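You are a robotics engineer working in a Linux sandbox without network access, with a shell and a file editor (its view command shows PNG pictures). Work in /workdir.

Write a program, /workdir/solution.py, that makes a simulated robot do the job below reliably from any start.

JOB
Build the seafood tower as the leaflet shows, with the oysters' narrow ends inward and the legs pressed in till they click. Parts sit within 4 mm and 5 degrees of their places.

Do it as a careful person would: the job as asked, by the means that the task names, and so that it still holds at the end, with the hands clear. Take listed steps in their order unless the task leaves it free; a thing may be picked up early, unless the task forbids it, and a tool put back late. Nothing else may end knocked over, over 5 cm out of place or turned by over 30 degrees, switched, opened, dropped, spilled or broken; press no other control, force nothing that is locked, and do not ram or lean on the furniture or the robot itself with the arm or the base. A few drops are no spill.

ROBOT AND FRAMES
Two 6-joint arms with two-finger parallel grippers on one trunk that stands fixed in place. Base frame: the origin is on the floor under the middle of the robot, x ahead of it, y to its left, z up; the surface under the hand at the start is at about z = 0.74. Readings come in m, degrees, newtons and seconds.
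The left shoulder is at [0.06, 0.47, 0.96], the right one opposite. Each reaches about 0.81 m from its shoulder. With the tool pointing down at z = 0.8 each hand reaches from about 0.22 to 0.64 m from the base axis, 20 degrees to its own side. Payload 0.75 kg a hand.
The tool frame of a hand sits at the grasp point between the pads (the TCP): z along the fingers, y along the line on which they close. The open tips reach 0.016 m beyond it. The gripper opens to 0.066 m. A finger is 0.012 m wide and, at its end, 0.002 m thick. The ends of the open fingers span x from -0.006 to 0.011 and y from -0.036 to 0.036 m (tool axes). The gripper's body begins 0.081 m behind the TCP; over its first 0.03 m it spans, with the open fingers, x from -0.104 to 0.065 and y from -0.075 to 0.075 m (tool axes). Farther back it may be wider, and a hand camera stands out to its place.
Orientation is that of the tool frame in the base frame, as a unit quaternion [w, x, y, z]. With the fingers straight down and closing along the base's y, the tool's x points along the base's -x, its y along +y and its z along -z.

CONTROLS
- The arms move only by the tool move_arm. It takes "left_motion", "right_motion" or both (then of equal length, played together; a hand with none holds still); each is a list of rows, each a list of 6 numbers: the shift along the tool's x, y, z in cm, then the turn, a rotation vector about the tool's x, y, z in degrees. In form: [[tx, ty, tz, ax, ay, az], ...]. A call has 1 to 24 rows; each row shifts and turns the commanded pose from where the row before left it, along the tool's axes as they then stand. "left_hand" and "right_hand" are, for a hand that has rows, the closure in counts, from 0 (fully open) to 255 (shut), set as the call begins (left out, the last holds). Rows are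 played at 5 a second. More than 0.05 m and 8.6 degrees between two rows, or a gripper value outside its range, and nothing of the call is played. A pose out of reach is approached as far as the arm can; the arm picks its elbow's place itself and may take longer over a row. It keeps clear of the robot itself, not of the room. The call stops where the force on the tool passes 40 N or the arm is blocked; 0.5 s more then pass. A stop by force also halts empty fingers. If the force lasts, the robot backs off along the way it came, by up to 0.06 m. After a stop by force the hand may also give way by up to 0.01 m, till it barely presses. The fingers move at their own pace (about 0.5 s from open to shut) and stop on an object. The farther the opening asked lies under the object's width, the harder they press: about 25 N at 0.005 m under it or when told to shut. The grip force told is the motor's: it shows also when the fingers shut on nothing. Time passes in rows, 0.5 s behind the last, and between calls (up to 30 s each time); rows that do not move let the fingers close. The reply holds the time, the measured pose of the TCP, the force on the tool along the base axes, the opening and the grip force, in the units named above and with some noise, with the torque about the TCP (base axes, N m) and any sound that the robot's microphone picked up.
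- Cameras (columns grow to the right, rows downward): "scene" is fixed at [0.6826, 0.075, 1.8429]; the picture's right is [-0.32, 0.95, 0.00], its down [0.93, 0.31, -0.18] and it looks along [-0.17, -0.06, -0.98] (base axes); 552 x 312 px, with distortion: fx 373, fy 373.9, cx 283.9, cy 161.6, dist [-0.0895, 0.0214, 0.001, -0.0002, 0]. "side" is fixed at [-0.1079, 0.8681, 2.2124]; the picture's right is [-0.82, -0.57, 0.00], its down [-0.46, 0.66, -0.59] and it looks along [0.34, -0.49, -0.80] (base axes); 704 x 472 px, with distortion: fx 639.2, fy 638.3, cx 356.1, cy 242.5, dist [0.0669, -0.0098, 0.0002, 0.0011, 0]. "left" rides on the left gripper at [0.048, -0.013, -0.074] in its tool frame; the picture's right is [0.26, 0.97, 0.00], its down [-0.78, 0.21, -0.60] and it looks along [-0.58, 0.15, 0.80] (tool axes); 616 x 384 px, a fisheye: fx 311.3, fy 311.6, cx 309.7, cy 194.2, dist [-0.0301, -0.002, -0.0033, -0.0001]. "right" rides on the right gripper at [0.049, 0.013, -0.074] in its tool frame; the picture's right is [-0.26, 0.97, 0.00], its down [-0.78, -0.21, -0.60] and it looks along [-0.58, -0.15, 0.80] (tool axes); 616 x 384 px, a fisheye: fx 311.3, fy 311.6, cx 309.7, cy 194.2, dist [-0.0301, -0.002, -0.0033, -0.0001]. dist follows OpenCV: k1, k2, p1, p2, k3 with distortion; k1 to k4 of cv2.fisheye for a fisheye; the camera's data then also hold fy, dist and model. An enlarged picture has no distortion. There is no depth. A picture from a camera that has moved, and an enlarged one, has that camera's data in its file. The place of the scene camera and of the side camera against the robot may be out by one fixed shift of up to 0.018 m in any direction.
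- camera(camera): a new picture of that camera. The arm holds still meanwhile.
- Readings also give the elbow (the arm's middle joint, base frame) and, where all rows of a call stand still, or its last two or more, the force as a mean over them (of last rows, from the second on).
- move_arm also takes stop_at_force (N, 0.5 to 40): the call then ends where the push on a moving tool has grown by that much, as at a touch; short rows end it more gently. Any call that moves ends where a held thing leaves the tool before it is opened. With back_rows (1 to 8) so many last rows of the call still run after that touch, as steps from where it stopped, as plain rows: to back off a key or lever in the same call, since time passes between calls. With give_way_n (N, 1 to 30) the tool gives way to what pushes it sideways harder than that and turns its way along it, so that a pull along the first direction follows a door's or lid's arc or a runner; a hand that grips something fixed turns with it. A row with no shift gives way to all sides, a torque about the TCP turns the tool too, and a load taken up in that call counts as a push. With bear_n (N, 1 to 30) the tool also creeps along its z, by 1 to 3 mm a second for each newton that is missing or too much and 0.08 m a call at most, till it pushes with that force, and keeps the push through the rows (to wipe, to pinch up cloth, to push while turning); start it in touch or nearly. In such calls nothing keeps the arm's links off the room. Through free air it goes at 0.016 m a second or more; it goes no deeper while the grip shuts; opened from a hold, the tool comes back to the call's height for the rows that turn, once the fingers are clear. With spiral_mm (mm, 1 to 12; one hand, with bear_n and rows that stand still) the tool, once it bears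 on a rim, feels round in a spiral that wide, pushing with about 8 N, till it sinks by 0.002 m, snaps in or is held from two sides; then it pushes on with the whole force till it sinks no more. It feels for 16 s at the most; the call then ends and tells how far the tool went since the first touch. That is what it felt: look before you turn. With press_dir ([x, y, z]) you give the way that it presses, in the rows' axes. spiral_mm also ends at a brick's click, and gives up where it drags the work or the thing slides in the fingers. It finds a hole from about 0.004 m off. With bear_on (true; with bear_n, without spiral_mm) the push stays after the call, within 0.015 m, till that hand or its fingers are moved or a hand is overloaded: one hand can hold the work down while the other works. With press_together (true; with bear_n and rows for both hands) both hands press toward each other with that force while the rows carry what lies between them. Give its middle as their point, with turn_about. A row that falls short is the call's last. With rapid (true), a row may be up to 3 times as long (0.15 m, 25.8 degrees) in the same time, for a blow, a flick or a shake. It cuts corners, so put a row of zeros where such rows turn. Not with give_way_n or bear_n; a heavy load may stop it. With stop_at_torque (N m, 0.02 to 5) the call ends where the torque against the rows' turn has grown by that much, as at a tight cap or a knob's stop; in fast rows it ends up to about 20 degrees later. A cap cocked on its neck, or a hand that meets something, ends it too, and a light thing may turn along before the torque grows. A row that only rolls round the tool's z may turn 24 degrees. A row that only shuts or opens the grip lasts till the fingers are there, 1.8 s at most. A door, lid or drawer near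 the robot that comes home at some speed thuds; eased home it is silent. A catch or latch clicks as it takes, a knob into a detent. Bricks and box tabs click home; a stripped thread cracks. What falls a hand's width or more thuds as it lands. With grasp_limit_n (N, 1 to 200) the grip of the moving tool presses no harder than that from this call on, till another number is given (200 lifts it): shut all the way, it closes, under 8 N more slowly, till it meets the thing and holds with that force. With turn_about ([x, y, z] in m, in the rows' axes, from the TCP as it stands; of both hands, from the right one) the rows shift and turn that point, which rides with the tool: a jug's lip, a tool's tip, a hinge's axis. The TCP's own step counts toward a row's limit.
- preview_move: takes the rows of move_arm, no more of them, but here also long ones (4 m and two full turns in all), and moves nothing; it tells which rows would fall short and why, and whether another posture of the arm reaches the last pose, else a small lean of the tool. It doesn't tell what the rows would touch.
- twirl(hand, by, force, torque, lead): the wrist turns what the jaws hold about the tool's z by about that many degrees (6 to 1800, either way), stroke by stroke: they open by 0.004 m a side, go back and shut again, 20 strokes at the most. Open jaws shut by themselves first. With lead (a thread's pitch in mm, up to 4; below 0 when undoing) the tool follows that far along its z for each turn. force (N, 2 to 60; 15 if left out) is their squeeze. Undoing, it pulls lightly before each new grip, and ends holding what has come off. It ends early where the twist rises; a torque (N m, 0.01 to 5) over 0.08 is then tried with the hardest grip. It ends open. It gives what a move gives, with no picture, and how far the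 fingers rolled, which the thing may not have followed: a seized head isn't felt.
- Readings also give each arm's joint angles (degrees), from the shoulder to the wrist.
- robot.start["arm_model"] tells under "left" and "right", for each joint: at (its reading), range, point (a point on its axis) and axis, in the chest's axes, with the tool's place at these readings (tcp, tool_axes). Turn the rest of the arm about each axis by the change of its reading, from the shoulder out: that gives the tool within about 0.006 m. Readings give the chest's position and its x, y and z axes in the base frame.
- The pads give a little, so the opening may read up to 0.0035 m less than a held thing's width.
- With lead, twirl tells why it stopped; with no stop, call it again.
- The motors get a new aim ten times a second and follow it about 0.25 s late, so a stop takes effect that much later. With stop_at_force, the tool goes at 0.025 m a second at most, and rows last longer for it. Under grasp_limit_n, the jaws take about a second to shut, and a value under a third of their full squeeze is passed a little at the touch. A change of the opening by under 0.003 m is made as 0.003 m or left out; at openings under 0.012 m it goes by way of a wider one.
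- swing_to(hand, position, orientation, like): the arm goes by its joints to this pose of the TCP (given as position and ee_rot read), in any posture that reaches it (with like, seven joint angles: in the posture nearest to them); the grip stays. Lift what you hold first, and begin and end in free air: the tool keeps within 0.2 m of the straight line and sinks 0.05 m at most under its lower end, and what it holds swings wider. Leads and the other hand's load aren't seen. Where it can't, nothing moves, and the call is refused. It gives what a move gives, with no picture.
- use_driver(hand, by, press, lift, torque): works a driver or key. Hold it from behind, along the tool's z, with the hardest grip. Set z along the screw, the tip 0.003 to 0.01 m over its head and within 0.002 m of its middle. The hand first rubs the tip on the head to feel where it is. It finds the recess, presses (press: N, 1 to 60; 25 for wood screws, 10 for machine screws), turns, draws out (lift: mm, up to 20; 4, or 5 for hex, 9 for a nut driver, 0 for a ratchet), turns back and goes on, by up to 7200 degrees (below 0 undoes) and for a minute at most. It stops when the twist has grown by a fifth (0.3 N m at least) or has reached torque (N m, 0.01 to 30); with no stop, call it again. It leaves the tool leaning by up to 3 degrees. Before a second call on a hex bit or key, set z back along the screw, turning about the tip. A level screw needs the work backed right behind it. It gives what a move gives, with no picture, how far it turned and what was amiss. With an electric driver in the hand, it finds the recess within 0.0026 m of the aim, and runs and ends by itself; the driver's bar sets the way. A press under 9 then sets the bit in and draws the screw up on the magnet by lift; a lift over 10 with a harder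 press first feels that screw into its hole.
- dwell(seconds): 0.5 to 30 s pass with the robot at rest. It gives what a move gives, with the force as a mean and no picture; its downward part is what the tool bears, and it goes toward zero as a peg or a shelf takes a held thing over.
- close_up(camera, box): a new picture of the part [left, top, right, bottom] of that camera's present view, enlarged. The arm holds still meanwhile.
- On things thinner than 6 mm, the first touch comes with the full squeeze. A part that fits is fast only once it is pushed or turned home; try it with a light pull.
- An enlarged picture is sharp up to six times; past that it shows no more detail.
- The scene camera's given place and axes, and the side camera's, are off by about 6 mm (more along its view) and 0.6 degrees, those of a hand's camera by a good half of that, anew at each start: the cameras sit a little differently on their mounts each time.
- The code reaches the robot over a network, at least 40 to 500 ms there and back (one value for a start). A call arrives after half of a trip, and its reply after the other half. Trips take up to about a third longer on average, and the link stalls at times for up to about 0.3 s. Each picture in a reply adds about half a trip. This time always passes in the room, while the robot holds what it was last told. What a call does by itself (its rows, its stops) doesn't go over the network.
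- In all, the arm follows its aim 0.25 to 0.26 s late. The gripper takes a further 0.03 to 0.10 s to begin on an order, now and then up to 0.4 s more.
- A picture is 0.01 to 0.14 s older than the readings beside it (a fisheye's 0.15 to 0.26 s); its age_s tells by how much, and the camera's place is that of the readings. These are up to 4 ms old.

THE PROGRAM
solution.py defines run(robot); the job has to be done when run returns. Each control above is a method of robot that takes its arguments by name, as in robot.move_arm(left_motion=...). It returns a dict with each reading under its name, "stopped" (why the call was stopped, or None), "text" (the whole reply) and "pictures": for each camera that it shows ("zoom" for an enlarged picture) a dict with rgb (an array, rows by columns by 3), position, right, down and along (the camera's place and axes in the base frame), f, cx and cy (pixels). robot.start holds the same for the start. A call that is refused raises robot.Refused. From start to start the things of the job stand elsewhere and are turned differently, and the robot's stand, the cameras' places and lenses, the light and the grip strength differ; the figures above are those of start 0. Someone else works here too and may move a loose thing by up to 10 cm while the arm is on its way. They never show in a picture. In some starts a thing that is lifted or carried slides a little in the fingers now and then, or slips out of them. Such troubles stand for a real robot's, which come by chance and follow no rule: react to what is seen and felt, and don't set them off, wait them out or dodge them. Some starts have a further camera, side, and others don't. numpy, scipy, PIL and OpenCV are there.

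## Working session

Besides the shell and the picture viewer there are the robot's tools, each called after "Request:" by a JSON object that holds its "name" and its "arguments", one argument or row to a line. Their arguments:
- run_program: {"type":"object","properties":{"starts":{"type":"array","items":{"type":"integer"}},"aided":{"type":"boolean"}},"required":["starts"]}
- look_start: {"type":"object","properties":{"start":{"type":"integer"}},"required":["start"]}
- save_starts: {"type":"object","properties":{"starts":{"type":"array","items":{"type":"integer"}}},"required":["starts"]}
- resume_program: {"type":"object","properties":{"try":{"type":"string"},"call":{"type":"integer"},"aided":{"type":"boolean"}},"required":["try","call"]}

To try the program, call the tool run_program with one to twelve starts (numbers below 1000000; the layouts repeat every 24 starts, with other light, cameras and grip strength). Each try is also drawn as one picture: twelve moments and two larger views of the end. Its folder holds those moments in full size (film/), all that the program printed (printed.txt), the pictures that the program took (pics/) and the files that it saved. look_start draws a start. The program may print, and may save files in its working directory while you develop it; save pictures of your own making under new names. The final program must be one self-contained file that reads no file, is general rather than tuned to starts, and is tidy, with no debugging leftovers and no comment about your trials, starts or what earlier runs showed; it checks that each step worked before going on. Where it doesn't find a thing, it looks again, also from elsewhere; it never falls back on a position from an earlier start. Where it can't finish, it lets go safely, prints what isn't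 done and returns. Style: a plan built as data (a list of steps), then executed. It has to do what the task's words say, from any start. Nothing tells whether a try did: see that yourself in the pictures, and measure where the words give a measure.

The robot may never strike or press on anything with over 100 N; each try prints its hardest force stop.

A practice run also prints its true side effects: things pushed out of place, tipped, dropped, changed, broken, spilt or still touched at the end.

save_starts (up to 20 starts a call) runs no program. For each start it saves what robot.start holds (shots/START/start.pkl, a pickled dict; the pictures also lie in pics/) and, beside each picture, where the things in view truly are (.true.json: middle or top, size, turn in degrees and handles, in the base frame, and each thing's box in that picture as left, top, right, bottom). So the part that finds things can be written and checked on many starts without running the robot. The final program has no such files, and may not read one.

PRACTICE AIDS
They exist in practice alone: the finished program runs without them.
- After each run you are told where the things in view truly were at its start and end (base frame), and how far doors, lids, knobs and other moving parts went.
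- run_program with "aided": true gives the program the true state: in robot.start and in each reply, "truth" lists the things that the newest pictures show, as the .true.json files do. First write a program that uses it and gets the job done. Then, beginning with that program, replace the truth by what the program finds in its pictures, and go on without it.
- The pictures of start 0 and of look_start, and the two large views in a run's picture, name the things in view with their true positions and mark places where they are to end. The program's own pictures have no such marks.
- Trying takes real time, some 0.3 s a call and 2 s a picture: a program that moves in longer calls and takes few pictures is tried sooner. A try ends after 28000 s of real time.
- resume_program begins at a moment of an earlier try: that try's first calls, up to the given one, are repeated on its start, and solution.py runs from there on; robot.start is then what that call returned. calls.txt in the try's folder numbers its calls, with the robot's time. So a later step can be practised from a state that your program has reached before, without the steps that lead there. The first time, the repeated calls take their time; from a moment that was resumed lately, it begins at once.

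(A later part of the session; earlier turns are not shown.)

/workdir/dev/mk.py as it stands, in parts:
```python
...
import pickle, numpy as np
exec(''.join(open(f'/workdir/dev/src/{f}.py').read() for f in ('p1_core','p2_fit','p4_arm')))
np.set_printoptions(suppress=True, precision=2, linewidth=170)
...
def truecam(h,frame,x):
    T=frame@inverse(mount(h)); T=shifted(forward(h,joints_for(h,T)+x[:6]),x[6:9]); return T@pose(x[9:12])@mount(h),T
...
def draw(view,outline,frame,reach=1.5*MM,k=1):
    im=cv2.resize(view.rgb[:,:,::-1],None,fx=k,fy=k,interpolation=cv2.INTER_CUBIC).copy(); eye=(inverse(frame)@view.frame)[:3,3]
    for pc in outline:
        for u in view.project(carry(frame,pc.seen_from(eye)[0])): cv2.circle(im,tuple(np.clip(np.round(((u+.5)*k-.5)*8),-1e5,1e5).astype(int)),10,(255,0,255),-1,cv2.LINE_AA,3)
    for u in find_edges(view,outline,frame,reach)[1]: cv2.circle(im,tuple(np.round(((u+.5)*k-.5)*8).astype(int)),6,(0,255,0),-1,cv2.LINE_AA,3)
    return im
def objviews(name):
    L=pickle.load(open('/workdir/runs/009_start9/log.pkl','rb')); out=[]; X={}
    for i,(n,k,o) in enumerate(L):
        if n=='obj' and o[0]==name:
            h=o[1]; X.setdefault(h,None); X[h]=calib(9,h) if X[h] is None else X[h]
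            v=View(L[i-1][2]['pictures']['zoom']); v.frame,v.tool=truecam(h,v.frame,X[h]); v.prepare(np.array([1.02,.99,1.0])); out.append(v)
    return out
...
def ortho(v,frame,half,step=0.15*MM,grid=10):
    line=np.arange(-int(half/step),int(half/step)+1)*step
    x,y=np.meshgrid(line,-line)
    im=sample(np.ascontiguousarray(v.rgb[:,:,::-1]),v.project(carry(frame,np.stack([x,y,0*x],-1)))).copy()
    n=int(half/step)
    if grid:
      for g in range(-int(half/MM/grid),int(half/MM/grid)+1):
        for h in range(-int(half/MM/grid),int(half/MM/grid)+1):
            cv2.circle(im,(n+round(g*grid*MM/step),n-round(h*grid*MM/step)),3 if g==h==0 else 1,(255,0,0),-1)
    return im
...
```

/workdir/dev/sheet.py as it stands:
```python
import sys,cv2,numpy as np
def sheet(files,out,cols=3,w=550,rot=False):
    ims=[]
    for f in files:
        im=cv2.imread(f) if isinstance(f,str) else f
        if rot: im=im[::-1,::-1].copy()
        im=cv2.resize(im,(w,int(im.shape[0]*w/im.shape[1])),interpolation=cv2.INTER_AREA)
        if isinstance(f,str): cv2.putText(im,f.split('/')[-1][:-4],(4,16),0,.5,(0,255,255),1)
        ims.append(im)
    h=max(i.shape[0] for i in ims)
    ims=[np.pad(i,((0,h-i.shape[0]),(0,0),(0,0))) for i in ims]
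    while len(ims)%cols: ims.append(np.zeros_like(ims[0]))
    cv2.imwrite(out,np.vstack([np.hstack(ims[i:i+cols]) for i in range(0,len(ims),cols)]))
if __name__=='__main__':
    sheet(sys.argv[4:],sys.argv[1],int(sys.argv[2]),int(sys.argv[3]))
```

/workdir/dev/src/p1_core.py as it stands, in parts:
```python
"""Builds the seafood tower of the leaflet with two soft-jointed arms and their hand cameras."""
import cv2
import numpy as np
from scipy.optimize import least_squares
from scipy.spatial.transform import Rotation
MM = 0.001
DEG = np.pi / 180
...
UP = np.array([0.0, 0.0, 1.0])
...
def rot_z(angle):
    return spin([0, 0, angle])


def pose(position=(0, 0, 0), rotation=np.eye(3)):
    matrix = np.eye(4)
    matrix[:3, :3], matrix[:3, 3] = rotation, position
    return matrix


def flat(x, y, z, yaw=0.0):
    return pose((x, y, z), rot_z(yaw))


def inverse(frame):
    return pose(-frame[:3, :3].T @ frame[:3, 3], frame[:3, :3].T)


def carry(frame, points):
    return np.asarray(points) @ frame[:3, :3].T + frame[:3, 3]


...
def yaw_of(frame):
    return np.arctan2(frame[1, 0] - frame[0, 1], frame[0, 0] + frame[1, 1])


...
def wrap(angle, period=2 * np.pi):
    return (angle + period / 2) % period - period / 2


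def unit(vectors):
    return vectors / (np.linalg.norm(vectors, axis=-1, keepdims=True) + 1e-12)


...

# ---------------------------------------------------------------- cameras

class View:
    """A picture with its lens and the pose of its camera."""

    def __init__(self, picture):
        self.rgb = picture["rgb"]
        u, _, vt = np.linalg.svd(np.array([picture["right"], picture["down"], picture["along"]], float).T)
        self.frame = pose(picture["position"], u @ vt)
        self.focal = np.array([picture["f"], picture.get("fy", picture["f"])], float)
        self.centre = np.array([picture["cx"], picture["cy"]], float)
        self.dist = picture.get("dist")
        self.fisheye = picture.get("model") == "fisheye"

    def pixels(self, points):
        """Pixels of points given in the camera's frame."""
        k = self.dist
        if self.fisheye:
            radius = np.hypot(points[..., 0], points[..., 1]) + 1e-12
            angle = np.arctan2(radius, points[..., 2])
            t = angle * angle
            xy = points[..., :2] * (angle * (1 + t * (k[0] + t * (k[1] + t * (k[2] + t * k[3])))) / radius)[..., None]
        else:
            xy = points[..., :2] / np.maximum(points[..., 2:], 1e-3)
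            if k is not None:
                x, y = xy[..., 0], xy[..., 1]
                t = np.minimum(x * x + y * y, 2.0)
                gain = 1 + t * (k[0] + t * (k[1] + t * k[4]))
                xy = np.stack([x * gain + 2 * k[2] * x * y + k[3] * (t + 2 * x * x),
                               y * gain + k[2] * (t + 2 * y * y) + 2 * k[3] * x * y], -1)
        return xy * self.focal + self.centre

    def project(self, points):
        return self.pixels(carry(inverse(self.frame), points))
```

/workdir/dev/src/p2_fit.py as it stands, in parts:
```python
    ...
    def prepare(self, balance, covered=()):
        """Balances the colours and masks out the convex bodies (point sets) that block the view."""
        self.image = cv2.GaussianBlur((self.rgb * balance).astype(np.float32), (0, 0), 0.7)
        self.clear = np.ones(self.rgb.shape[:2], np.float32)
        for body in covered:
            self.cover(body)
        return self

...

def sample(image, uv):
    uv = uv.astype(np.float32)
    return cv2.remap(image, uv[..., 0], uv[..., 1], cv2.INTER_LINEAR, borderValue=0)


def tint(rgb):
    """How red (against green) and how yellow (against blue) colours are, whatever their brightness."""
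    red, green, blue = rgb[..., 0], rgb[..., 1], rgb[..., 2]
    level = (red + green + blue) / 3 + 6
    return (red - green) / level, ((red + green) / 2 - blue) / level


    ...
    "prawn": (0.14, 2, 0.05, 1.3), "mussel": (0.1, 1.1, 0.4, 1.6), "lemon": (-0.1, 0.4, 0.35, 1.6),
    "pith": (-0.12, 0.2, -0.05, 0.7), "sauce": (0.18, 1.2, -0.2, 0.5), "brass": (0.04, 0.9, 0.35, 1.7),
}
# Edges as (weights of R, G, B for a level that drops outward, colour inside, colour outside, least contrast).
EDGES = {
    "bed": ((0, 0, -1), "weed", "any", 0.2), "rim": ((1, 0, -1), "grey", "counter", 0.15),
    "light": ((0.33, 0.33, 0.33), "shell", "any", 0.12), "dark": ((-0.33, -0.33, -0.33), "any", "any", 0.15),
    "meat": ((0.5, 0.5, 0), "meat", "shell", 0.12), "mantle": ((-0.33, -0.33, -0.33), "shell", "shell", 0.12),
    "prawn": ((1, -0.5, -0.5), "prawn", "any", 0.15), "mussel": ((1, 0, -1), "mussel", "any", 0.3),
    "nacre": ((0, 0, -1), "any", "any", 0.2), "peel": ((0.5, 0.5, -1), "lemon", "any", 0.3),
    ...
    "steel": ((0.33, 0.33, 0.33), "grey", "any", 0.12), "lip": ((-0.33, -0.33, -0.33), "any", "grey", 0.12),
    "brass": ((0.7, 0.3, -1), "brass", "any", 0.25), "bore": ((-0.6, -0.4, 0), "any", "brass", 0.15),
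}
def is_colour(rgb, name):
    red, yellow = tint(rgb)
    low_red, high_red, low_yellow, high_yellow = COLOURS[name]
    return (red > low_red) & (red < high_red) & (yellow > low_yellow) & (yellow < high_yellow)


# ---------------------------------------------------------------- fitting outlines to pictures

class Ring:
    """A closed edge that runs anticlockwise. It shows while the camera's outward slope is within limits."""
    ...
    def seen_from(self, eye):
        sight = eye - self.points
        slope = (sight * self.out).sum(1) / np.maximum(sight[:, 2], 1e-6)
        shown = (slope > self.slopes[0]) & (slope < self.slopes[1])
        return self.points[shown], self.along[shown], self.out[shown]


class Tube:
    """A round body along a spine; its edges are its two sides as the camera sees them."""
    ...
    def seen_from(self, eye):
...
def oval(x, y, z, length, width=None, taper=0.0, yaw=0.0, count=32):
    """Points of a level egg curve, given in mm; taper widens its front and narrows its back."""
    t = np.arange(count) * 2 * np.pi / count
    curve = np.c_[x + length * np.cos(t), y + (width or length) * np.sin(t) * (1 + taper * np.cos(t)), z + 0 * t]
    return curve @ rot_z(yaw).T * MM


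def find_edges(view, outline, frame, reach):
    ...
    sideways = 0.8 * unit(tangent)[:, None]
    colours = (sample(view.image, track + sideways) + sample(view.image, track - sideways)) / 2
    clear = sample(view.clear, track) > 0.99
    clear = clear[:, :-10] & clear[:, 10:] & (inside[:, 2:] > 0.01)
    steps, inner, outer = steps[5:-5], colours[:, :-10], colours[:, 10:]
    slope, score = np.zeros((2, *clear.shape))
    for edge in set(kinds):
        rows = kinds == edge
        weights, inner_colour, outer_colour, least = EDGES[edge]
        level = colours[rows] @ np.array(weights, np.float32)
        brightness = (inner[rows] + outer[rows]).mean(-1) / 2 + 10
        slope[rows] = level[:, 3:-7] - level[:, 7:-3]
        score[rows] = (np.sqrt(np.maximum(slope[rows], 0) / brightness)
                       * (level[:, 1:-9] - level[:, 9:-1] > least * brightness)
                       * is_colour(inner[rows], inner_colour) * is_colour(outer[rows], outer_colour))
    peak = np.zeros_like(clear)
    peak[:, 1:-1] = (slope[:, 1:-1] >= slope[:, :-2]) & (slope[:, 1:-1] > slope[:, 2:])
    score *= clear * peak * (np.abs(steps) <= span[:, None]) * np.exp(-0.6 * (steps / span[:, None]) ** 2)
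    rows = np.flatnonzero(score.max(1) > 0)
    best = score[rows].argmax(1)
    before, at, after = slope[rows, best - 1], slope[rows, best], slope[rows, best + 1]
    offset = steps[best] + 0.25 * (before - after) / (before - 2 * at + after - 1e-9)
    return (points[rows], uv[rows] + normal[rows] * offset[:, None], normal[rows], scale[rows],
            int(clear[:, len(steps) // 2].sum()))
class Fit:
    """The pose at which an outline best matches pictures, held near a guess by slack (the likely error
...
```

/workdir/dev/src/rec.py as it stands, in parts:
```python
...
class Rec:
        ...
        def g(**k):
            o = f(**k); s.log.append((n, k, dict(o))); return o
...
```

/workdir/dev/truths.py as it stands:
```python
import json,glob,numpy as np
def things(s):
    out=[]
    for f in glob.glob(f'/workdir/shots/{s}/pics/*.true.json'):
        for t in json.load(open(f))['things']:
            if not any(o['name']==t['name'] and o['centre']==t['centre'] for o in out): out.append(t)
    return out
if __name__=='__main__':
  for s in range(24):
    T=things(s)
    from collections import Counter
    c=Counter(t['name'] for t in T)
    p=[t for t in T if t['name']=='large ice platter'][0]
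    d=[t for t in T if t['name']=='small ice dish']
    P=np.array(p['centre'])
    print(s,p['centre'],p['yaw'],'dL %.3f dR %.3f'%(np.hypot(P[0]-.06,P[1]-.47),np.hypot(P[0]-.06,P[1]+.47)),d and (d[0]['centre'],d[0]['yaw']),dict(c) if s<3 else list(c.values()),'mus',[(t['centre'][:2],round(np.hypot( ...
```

View /workdir/viz/a.png

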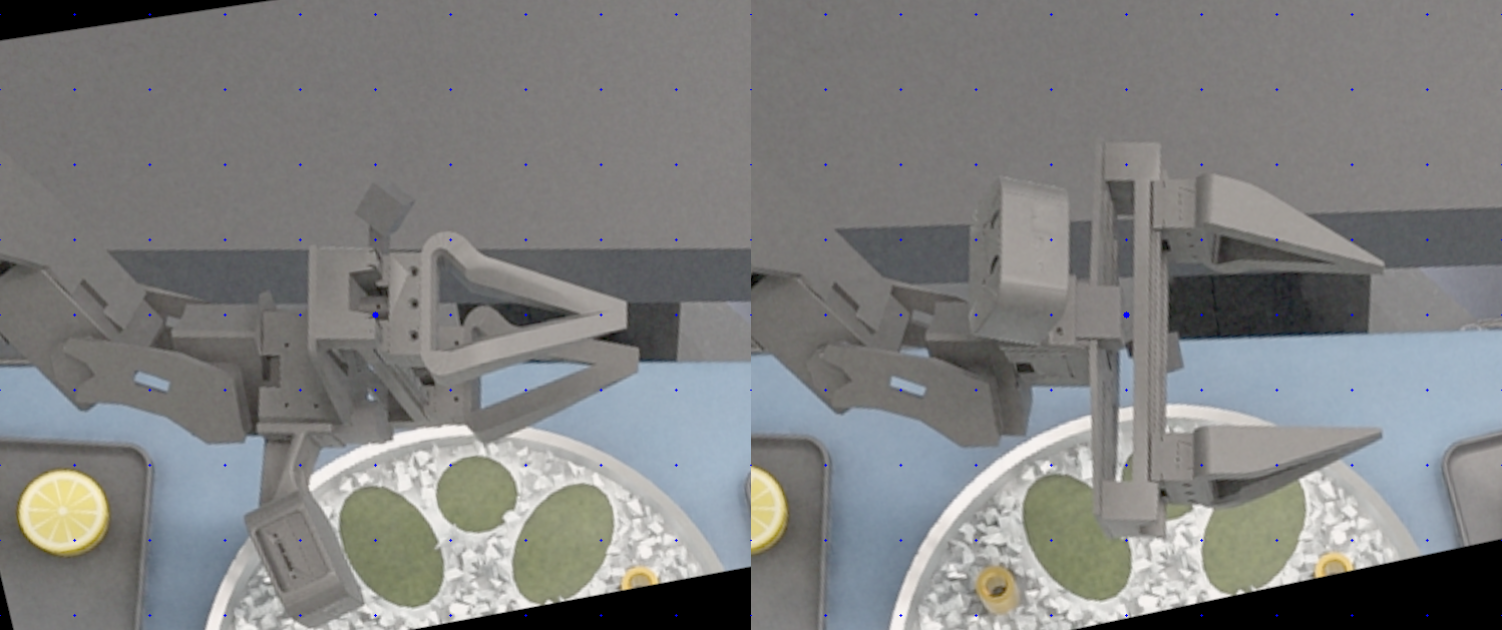

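```bash
cd /workdir/dev; df -h /workdir | tail -1; python - <<'E'
s=open('src/p1_core.py').read()
s=s.replace('''import cv2
import numpy as np
''','''import copy

import cv2
import numpy as np
from scipy.interpolate import CubicSpline
''')
i=s.index('# ---------------------------------------------------------------- cameras')
open('src/p1_core.py','w').write(s[:i].rstrip()+'\n')
f=open('src/p2_fit.py').read()
rest=f[f.index('def sample('):]
head='''

# ---------------------------------------------------------------- cameras

class View:
    """A picture with its lens, the pose of its camera, and a mask of what is open to view."""

    def __init__(self, picture, balance):
        u, _, vt = np.linalg.svd(np.array([picture["right"], picture["down"], picture["along"]], float).T)
        self.frame = pose(picture["position"], u @ vt)
        self.focal = np.array([picture["f"], picture.get("fy", picture["f"])], float)
        self.centre = np.array([picture["cx"], picture["cy"]], float)
        self.dist, self.fisheye = picture.get("dist"), picture.get("model") == "fisheye"
        self.image = cv2.GaussianBlur((picture["rgb"] * balance).astype(np.float32), (0, 0), 0.7)
        self.clear = np.ones(self.image.shape[:2], np.float32)

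    def pixels(self, points):
        """Pixels of points given in the camera's frame."""
        k = self.dist
        if self.fisheye:
            radius = np.hypot(points[..., 0], points[..., 1]) + 1e-12
            angle = np.arctan2(radius, points[..., 2])
            t = angle * angle
            xy = points[..., :2] * (angle * (1 + t * (k[0] + t * (k[1] + t * (k[2] + t * k[3])))) / radius)[..., None]
        else:
            xy = points[..., :2] / np.maximum(points[..., 2:], 1e-3)
            if k is not None:
                x, y = xy[..., 0], xy[..., 1]
                t = np.minimum(x * x + y * y, 2.0)
                gain = 1 + t * (k[0] + t * (k[1] + t * k[4]))
                xy = np.stack([x * gain + 2 * k[2] * x * y + k[3] * (t + 2 * x * x),
                               y * gain + k[2] * (t + 2 * y * y) + 2 * k[3] * x * y], -1)
        return xy * self.focal + self.centre

    def project(self, points):
        return self.pixels(carry(inverse(self.frame), points))

    def on_plane(self, centre, half, step):
        """The picture as seen from straight above on a level square: colours, mask and the points."""
        line = np.arange(-int(half / step), int(half / step) + 1) * step
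        x, y = np.meshgrid(centre[0] + line, centre[1] + line)
        points = np.stack([x, y, np.full_like(x, centre[2])], -1)
        uv = self.project(points)
        blur = 0.4 * step * self.focal[0] / np.linalg.norm(self.frame[:3, 3] - centre)
        image = cv2.GaussianBlur(self.image, (0, 0), blur) if blur > 0.6 else self.image
        return sample(image, uv), sample(self.clear, uv) > 0.5, points

    def seen_at(self, frame):
        view = copy.copy(self)
        view.frame = frame
        return view

    def without(self, bodies):
        """The same view with these convex bodies (sets of points) masked out."""
        view = copy.copy(self)
        view.clear = self.clear.copy()
        share = np.linspace(0, 1, 12)[None, :, None]
        for body in bodies:
            local = carry(inverse(self.frame), body)
            local = local[local[:, 2] > 3 * MM]
            if len(local) > 2:
                corners = cv2.convexHull((local[:, :2] / local[:, 2:]).astype(np.float32))[:, 0]
                corners = unit(np.c_[corners, np.ones(len(corners))])
                border = (corners[:, None] * (1 - share) + np.roll(corners, -1, 0)[:, None] * share).reshape(-1, 3)
                cv2.fillPoly(view.clear, [np.clip(self.pixels(border), -5000, 5000).round().astype(np.int32)], 0)
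        return view


def white_balance(rgb):
    """Gains that make the nearly grey parts of a picture grey."""
    pixels = rgb[::2, ::2].reshape(-1, 3).astype(float)
    pixels = pixels[(pixels.min(1) > 60) & (pixels.max(1) < 245)]
    gain = np.ones(3)
    for width in (0.25, 0.2, 0.15, 0.1):
        red, yellow = tint(pixels * gain)
        grey = pixels[(np.abs(red) < 0.6 * width) & (np.abs(yellow) < width)]
        if len(grey) > 100:
            gain = np.median(grey.mean(1, keepdims=True) / grey, axis=0)
    return gain


'''
rest+='''

def search(view, outline, centre, half, yaws, step, count):
    """Likely poses of a flat outline whose foot is level with centre: the best few, each with its score."""
    height = np.mean([piece.points[:, 2].mean() for piece in outline])
    image, clear, points = view.on_plane(centre + height * UP, half, step)
    size = len(image)
    margin = int(max(np.abs(piece.points[:, :2]).max() for piece in outline) * 1.5 / step) + 2
    grid = np.stack(np.meshgrid(np.arange(size), np.arange(size)), -1)
    votes = {}
    for sector in range(16):
        across = 1.1 * np.array([np.cos(sector * np.pi / 8), np.sin(sector * np.pi / 8)])
        inner, outer = sample(image, grid - across), sample(image, grid + across)
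        for edge in {piece.edge for piece in outline}:
            shown = (is_edge(inner, outer, edge) & clear).astype(np.uint8)
            votes[edge, sector] = np.pad(cv2.dilate(shown, np.ones((2, 2), np.uint8)), margin)
    best, best_yaw = np.zeros((2, size, size), np.float32)
    for yaw in yaws:
        score = np.zeros((size, size), np.uint16)
        for piece in outline:
            cells = np.round(piece.points @ rot_z(yaw).T / step + 0.5).astype(int) + margin
            sectors = np.round((np.arctan2(piece.out[:, 1], piece.out[:, 0]) + yaw) * 8 / np.pi).astype(int) % 16
            for (column, row, _), sector in zip(cells, sectors):
                score += votes[piece.edge, sector][row:row + size, column:column + size]
        score = cv2.GaussianBlur(score.astype(np.float32), (0, 0), 0.7)
        best_yaw[score > best] = yaw
        best = np.maximum(best, score)
    best /= sum(len(piece.points) for piece in outline)
    found = []
    for _ in range(count):
        row, column = np.unravel_index(best.argmax(), best.shape)
        found.append((best[row, column], flat(*points[row, column, :2], centre[2], best_yaw[row, column])))
        cv2.circle(best, (int(column), int(row)), margin // 3 + 2, 0, -1)
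    return found
'''
rest=rest.replace('''# ---------------------------------------------------------------- fitting''','''def is_edge(inner, outer, edge):
    weights, inner_colour, outer_colour, least = EDGES[edge]
    contrast = (inner - outer) @ np.array(weights, np.float32) / ((inner + outer).mean(-1) / 2 + 10)
    return (contrast > least) & is_colour(inner, inner_colour) & is_colour(outer, outer_colour)


# ---------------------------------------------------------------- fitting''')
old=rest[rest.index("        weights, inner_colour, outer_colour, least = EDGES[edge]\n        level"):rest.index("    peak = np.zeros_like(clear)")]
rest=rest.replace(old,'''        level = colours[rows] @ np.array(EDGES[edge][0], np.float32)
        slope[rows] = level[:, 3:-7] - level[:, 7:-3]
        brightness = (inner[rows] + outer[rows]).mean(-1) / 2 + 10
        score[rows] = np.sqrt(np.maximum(slope[rows], 0) / brightness) * is_edge(inner[rows], outer[rows], edge)
''')
open('src/p2_fit.py','w').write(head+rest)
E
cat > src/p3_models.py <<'E'


# ---------------------------------------------------------------- the parts (sizes in mm, origin under the middle)

THIRDS = np.arange(3) * 120 * DEG
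SIXTHS = (np.arange(6) * 60 + 30) * DEG
ROUND = np.arange(24) * 15 * DEG


def upright(x, y, low, high, count, yaw=0.0):
    return np.c_[np.full(count, x), np.full(count, y), np.linspace(low, high, count)] @ rot_z(yaw).T * MM


def solid(low, high, length, width=None, taper=0.0, x=0.0, yaw=0.0):
    """Corners of an upright prism on an egg curve."""
    count = 12 if length < 50 else 36
    return np.vstack([oval(x, 0, z, length, width, taper, yaw, count) for z in (low, high)])


class Kind:
    """What a part looks like and how it is taken.

    face: its flat edges, by which it is searched for; sides: further edges; solids: the room it takes;
    period: the turn after which it looks the same (0: round); grain: the size of its details;
    grip: where the fingers take it; width and force: of that grip; twists: the ways they may close."""

    def __init__(self, name, face, sides, solids, period, grain, grip=(0, 0, 0), width=0, force=0, twists=ROUND):
        self.name, self.face, self.outline, self.solids = name, face, face + sides, solids
        self.period, self.grain = period * DEG, grain * MM
        self.grip, self.width, self.force, self.twists = np.array(grip) * MM, width * MM, force, twists
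        self.turns = np.arange(0, 359, period) * DEG if period else ROUND
        self.radius = max(np.linalg.norm(body[:, :2], axis=1).max() for body in solids)


ACROSS = np.array([0, 180]) * DEG
PRAWN_SPINE = CubicSpline(range(6), [(17.1, -5, 7.5), (12.5, 5.3, 8.1), (1, 9.3, 7.8), (-12.7, 7.7, 6.8),
                                     (-20.7, 0, 5), (-14.6, -11.6, 3.1)])(np.linspace(0, 5, 24)) * MM
PRAWN_BODY = Tube("prawn", PRAWN_SPINE * [1, 1, 0] + 8.5 * MM * UP, PRAWN_SPINE[:, 2])
PRAWN_SIDES = PRAWN_BODY.seen_from(9 * UP)[0].reshape(2, -1, 3)

PLATTER = Kind(
    "platter",
    [Ring("bed", oval(95, 0, 20, 38.3, 24.4, yaw=yaw, count=24)) for yaw in SIXTHS]
    + [Ring("bed", oval(-112, 0, 20, 22.5, yaw=yaw, count=20)) for yaw in THIRDS]
    + [Ring("bed", oval(0, 0, 20, 27.9, count=24))],
    [Ring("steel", oval(0, 0, 30.3, 150, count=120), (-9, 0.3))]
    + [Ring("brass", oval(103, 0, 40, 9.7, yaw=yaw, count=16), (-9, 0)) for yaw in THIRDS]
    + [Tube("brass", upright(103, 0, 27, 37, 4, yaw), 9.5 * MM) for yaw in THIRDS],
    [solid(0, 20, 150)] + [solid(20, 40, 10, x=103, yaw=yaw) for yaw in THIRDS], period=120, grain=4)
DISH = Kind(
    "small dish",
    [Ring("bed", oval(51, 0, 10.5, 30.5, 23.6, yaw=yaw, count=24)) for yaw in THIRDS]
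    + [Ring("bed", oval(-51, 0, 10.5, 28.5, 15.6, yaw=yaw, count=24)) for yaw in THIRDS],
    [Ring("steel", oval(0, 0, 20.8, 90.1, count=72), (-9, 0.3))]
    + [Ring("brass", oval(103, 0, 18.6, 10.6, yaw=yaw, count=16), (-9, 0.1)) for yaw in THIRDS],
    [solid(0, 11, 90), solid(11, 66, 10.5)] + [solid(11, 19, 11, x=103, yaw=yaw) for yaw in THIRDS],
    period=120, grain=3, grip=(0, 0, 60), width=20, force=200)
LEG = Kind(
    "leg", [Ring("brass", oval(0, 0, 127, 7, count=24), (-9, -0.1))],
    [Tube("rod", upright(0, 0, 25, 120, 20), 7 * MM), Tube("brass", upright(0, 0, 132, 137, 3), 3.6 * MM)],
    [solid(0, 142, 7)], period=0, grain=1.5, grip=(0, 0, 105), width=14, force=200)
POT = Kind(
    "sauce pot", [Ring("sauce", oval(0, 0, 27, 22.3), (-9, 0))],
    [Ring("steel", oval(0, 0, 34, 25.2), (-9, 0)), Ring("sauce", oval(0, 0, 34, 21.8), (0.3, 9))],
    [solid(0, 34, 25)], period=0, grain=3, grip=(0, 0, 26), width=50, force=15)
LEMON = Kind(
    "lemon half", [Ring("peel", oval(0, 0, 23, 22.9), (-9, 0.25))], [Ring("pith", oval(0, 0, 23, 21.3))],
    [solid(0, 23, 23)], period=0, grain=2, grip=(0, 0, 22), width=46, force=5)
OYSTER = Kind(
    "oyster",
    [Ring("meat", oval(-0.2, 0, 19.5, 25.9, 15.1, 0.356), (-0.8, 9)),
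     Ring("mantle", oval(0, 0, 18.1, 30.1, 18.1, 0.331), (-9, 0.5)),
     Ring("light", oval(0, 0, 22, 37.5, 21.8, 0.366), (-9, 0.25))], [],
    [solid(0, 22, 38, 22.5, 0.36)], period=360, grain=1.5, grip=(8, 0, 21), width=45, force=10, twists=ACROSS)
MUSSEL = Kind(
    "mussel", [Ring("mussel", oval(-0.4, 0, 15.7, 19.2, 9.1, 0.353, count=48), (-0.8, 9))], [],
    [solid(0, 18, 27.5, 13, 0.4)], period=360, grain=1.5, grip=(5, 0, 20), width=27, force=8, twists=ACROSS)
PRAWN = Kind(
    "prawn", [Ring("prawn", np.vstack([PRAWN_SIDES[0], PRAWN_SIDES[1][::-1]]), (0, 0))], [PRAWN_BODY],
    [solid(0, 16, 27, 18)], period=360, grain=1.5, grip=(0, 9, 19), width=16, force=5, twists=ACROSS)
E
python - <<'E'
import re
p='/workdir/dev/src/p2_fit.py'; s=open(p).read()
s=s.replace('''"bore": ((-0.6, -0.4, 0), "any", "brass", 0.15),''','''"rod": ((0.7, 0.3, -1), "rod", "any", 0.15),''').replace('''"brass": (0.04, 0.9, 0.35, 1.7),''','''"brass": (0.04, 0.9, 0.35, 1.7),
    "rod": (-0.1, 0.9, 0.15, 1.7),''')
open(p,'w').write(s)
p='/workdir/dev/mk.py'; s=open(p).read()
s=s.replace("('p1_core','p2_fit','p4_arm')","('p1_core','p2_fit','p3_models','p4_arm')").replace("v=View(L[i-1][2]['pictures']['zoom']); v.frame,v.tool=truecam(h,v.frame,X[h]); v.prepare(np.array([1.02,.99,1.0])); out.append(v)","v=View(L[i-1][2]['pictures']['zoom'],np.array([1.02,.99,1.0])); v.frame,v.tool=truecam(h,v.frame,X[h]); out.append(v)").replace("v.rgb[:,:,::-1]","np.clip(v.image,0,255).astype(np.uint8)[:,:,::-1]").replace("view.rgb[:,:,::-1]","np.clip(view.image,0,255).astype(np.uint8)[:,:,::-1]")
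open(p,'w').write(s)
E
cat > t_start.py <<'E'
from mk import *
from truths import things
import time
print(PRAWN.face[0].points[[0,12,30]]*1000,PRAWN.face[0].out[[5,12,30]])
for s in range(24):
    S=pickle.load(open(f'/workdir/shots/{s}/start.pkl','rb')); T=[t for t in things(s) if 'platter' in t['name']][0]; line=f'{s}'
    for c in ('scene','left','right'):
        p=S['pictures'][c]; g=white_balance(p['rgb']); v=View(p,g); t0=time.time()
        r=search(v,PLATTER.face,np.array([.45,-.05,.74]),.45,np.arange(0,120,4)*DEG,PLATTER.grain,2)
        f=Fit([v],PLATTER.outline,r[0][1],(20,20,20,1,1,4) if c=='scene' else (20,20,20,5,5,5),12*MM)
        line+=f' | {c[0]} {g[0]:.2f} {g[2]:.2f} sc {r[0][0]:.2f} {r[1][0]:.2f} e {np.linalg.norm(f.frame[:2,3]-T["centre"][:2])*1000:3.0f} {wrap(yaw_of(f.frame)/DEG-T["yaw"]-90,120):3.0f} sh {f.share:.2f}'
    print(line,round(time.time()-t0,2))
E
python t_start.py
```

```text
/dev/vda        252G  1.9G   80G   3% /
[[ 24.58  -4.43   8.52]
 [ -8.69  16.25   8.51]
 [-14.79  -0.32   8.49]] [[ 0.57  0.82 -0.  ]
 [-0.22  0.98  0.  ]
 [ 0.51 -0.86  0.  ]]
0 | s 1.00 1.00 sc 0.90 0.25 e  10  -0 sh 0.93 | l 0.99 1.00 sc 0.50 0.25 e  15  -4 sh 0.51 | r 0.98 1.02 sc 0.52 0.21 e  10   3 sh 0.61 0.14
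1 | s 0.94 1.09 sc 0.48 0.19 e  11  -1 sh 0.71 | l 0.96 1.05 sc 0.72 0.27 e  12  -4 sh 0.76 | r 0.96 1.07 sc 0.32 0.24 e  16  -2 sh 0.82 0.15
2 | s 0.97 1.02 sc 0.82 0.27 e  11  -0 sh 0.91 | l 1.00 0.99 sc 0.58 0.26 e  11  -0 sh 0.65 | r 1.01 0.99 sc 0.52 0.23 e  20  -5 sh 0.69 0.15
3 | s 0.95 1.06 sc 0.72 0.23 e  27   1 sh 0.74 | l 0.95 1.06 sc 0.43 0.25 e  18   0 sh 0.68 | r 0.95 1.08 sc 0.68 0.27 e  13   4 sh 0.80 0.16
4 | s 1.00 1.00 sc 0.93 0.28 e  13  -0 sh 0.92 | l 0.99 1.00 sc 0.63 0.25 e  13  -1 sh 0.66 | r 0.96 1.04 sc 0.60 0.28 e  14  -1 sh 0.69 0.15
5 | s 1.00 1.02 sc 0.83 0.25 e   6  -1 sh 0.86 | l 1.01 0.99 sc 0.59 0.24 e  11   0 sh 0.66 | r 0.99 1.01 sc 0.71 0.25 e  10   0 sh 0.83 0.15
6 | s 1.00 1.00 sc 0.89 0.26 e  10  -0 sh 0.85 | l 1.01 1.00 sc 0.57 0.25 e   6   0 sh 0.61 | r 1.04 0.97 sc 0.64 0.26 e  10  -1 sh 0.75 0.16
7 | s 1.02 0.99 sc 0.75 0.23 e  14  -0 sh 0.91 | l 0.98 1.02 sc 0.54 0.21 e  17  -6 sh 0.67 | r 1.01 0.99 sc 0.51 0.23 e  12  -3 sh 0.62 0.16
8 | s 0.98 1.01 sc 0.72 0.26 e  23   0 sh 0.88 | l 0.96 1.03 sc 0.61 0.24 e  13  -4 sh 0.73 | r 1.00 1.00 sc 0.74 0.27 e  20  -0 sh 0.83 0.17
9 | s 0.97 1.04 sc 0.93 0.27 e   8  -0 sh 0.94 | l 1.00 1.01 sc 0.68 0.25 e  30  -5 sh 0.70 | r 1.04 0.98 sc 0.64 0.25 e   9   4 sh 0.79 0.17
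10 | s 0.96 1.04 sc 0.93 0.26 e  14  -0 sh 0.93 | l 0.98 1.03 sc 0.62 0.22 e  17  -3 sh 0.75 | r 0.99 1.02 sc 0.68 0.24 e   6   2 sh 0.79 0.16
11 | s 1.00 1.01 sc 0.90 0.24 e  22   0 sh 0.93 | l 1.00 1.01 sc 0.66 0.26 e  16   2 sh 0.69 | r 0.97 1.05 sc 0.60 0.23 e  19   2 sh 0.77 0.15
12 | s 0.98 1.02 sc 0.75 0.26 e  21   0 sh 0.87 | l 0.97 1.02 sc 0.54 0.25 e  10   0 sh 0.61 | r 0.98 1.02 sc 0.57 0.23 e  13  -2 sh 0.63 0.16
13 | s 1.07 0.95 sc 0.84 0.25 e  11  -0 sh 0.96 | l 1.08 0.94 sc 0.54 0.26 e  15  -1 sh 0.57 | r 1.03 0.98 sc 0.74 0.26 e  24   1 sh 0.83 0.15
14 | s 0.95 1.04 sc 0.92 0.27 e   2  -0 sh 0.92 | l 0.96 1.05 sc 0.60 0.25 e  15   4 sh 0.68 | r 1.02 0.99 sc 0.62 0.26 e  18  -1 sh 0.82 0.14
15 | s 1.01 0.99 sc 0.84 0.25 e  18   0 sh 0.89 | l 1.00 0.99 sc 0.62 0.24 e  10   0 sh 0.70 | r 1.01 1.00 sc 0.60 0.24 e   7   3 sh 0.78 0.14
16 | s 0.98 1.02 sc 0.60 0.22 e  27  -1 sh 0.67 | l 0.95 1.05 sc 0.51 0.21 e  24  -3 sh 0.69 | r 0.98 1.03 sc 0.72 0.26 e   9   2 sh 0.82 0.14
17 | s 1.03 0.98 sc 0.83 0.24 e   2  -0 sh 0.87 | l 1.02 0.98 sc 0.52 0.22 e   3   4 sh 0.59 | r 1.01 1.00 sc 0.62 0.24 e   3   2 sh 0.68 0.16
18 | s 1.01 1.00 sc 0.73 0.24 e   5  -1 sh 0.82 | l 1.01 0.99 sc 0.45 0.20 e   7   1 sh 0.60 | r 1.00 1.01 sc 0.70 0.26 e   7   2 sh 0.88 0.16
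19 | s 0.99 1.02 sc 0.72 0.25 e  13  -1 sh 0.73 | l 1.00 0.99 sc 0.50 0.31 e  18  -4 sh 0.73 | r 1.01 0.99 sc 0.70 0.24 e  10  -6 sh 0.80 0.14
20 | s 0.96 1.06 sc 0.23 0.22 e  10   1 sh 0.41 | l 0.98 1.03 sc 0.53 0.22 e  16   1 sh 0.61 | r 1.01 1.01 sc 0.72 0.27 e  18  -3 sh 0.82 0.15
21 | s 1.09 0.93 sc 0.37 0.26 e   7   0 sh 0.58 | l 1.06 0.94 sc 0.52 0.25 e  20  -1 sh 0.55 | r 1.05 0.97 sc 0.63 0.24 e  20  -2 sh 0.71 0.16
22 | s 0.96 1.05 sc 0.50 0.22 e   9   0 sh 0.78 | l 0.97 1.02 sc 0.41 0.19 e  31  -2 sh 0.46 | r 0.98 1.02 sc 0.59 0.25 e  28   3 sh 0.67 0.17
23 | s 1.04 0.97 sc 0.46 0.27 e  22  -1 sh 0.61 | l 1.01 0.98 sc 0.42 0.18 e   4  -2 sh 0.49 | r 1.00 0.98 sc 0.53 0.29 e  17   0 sh 0.64 0.18
```

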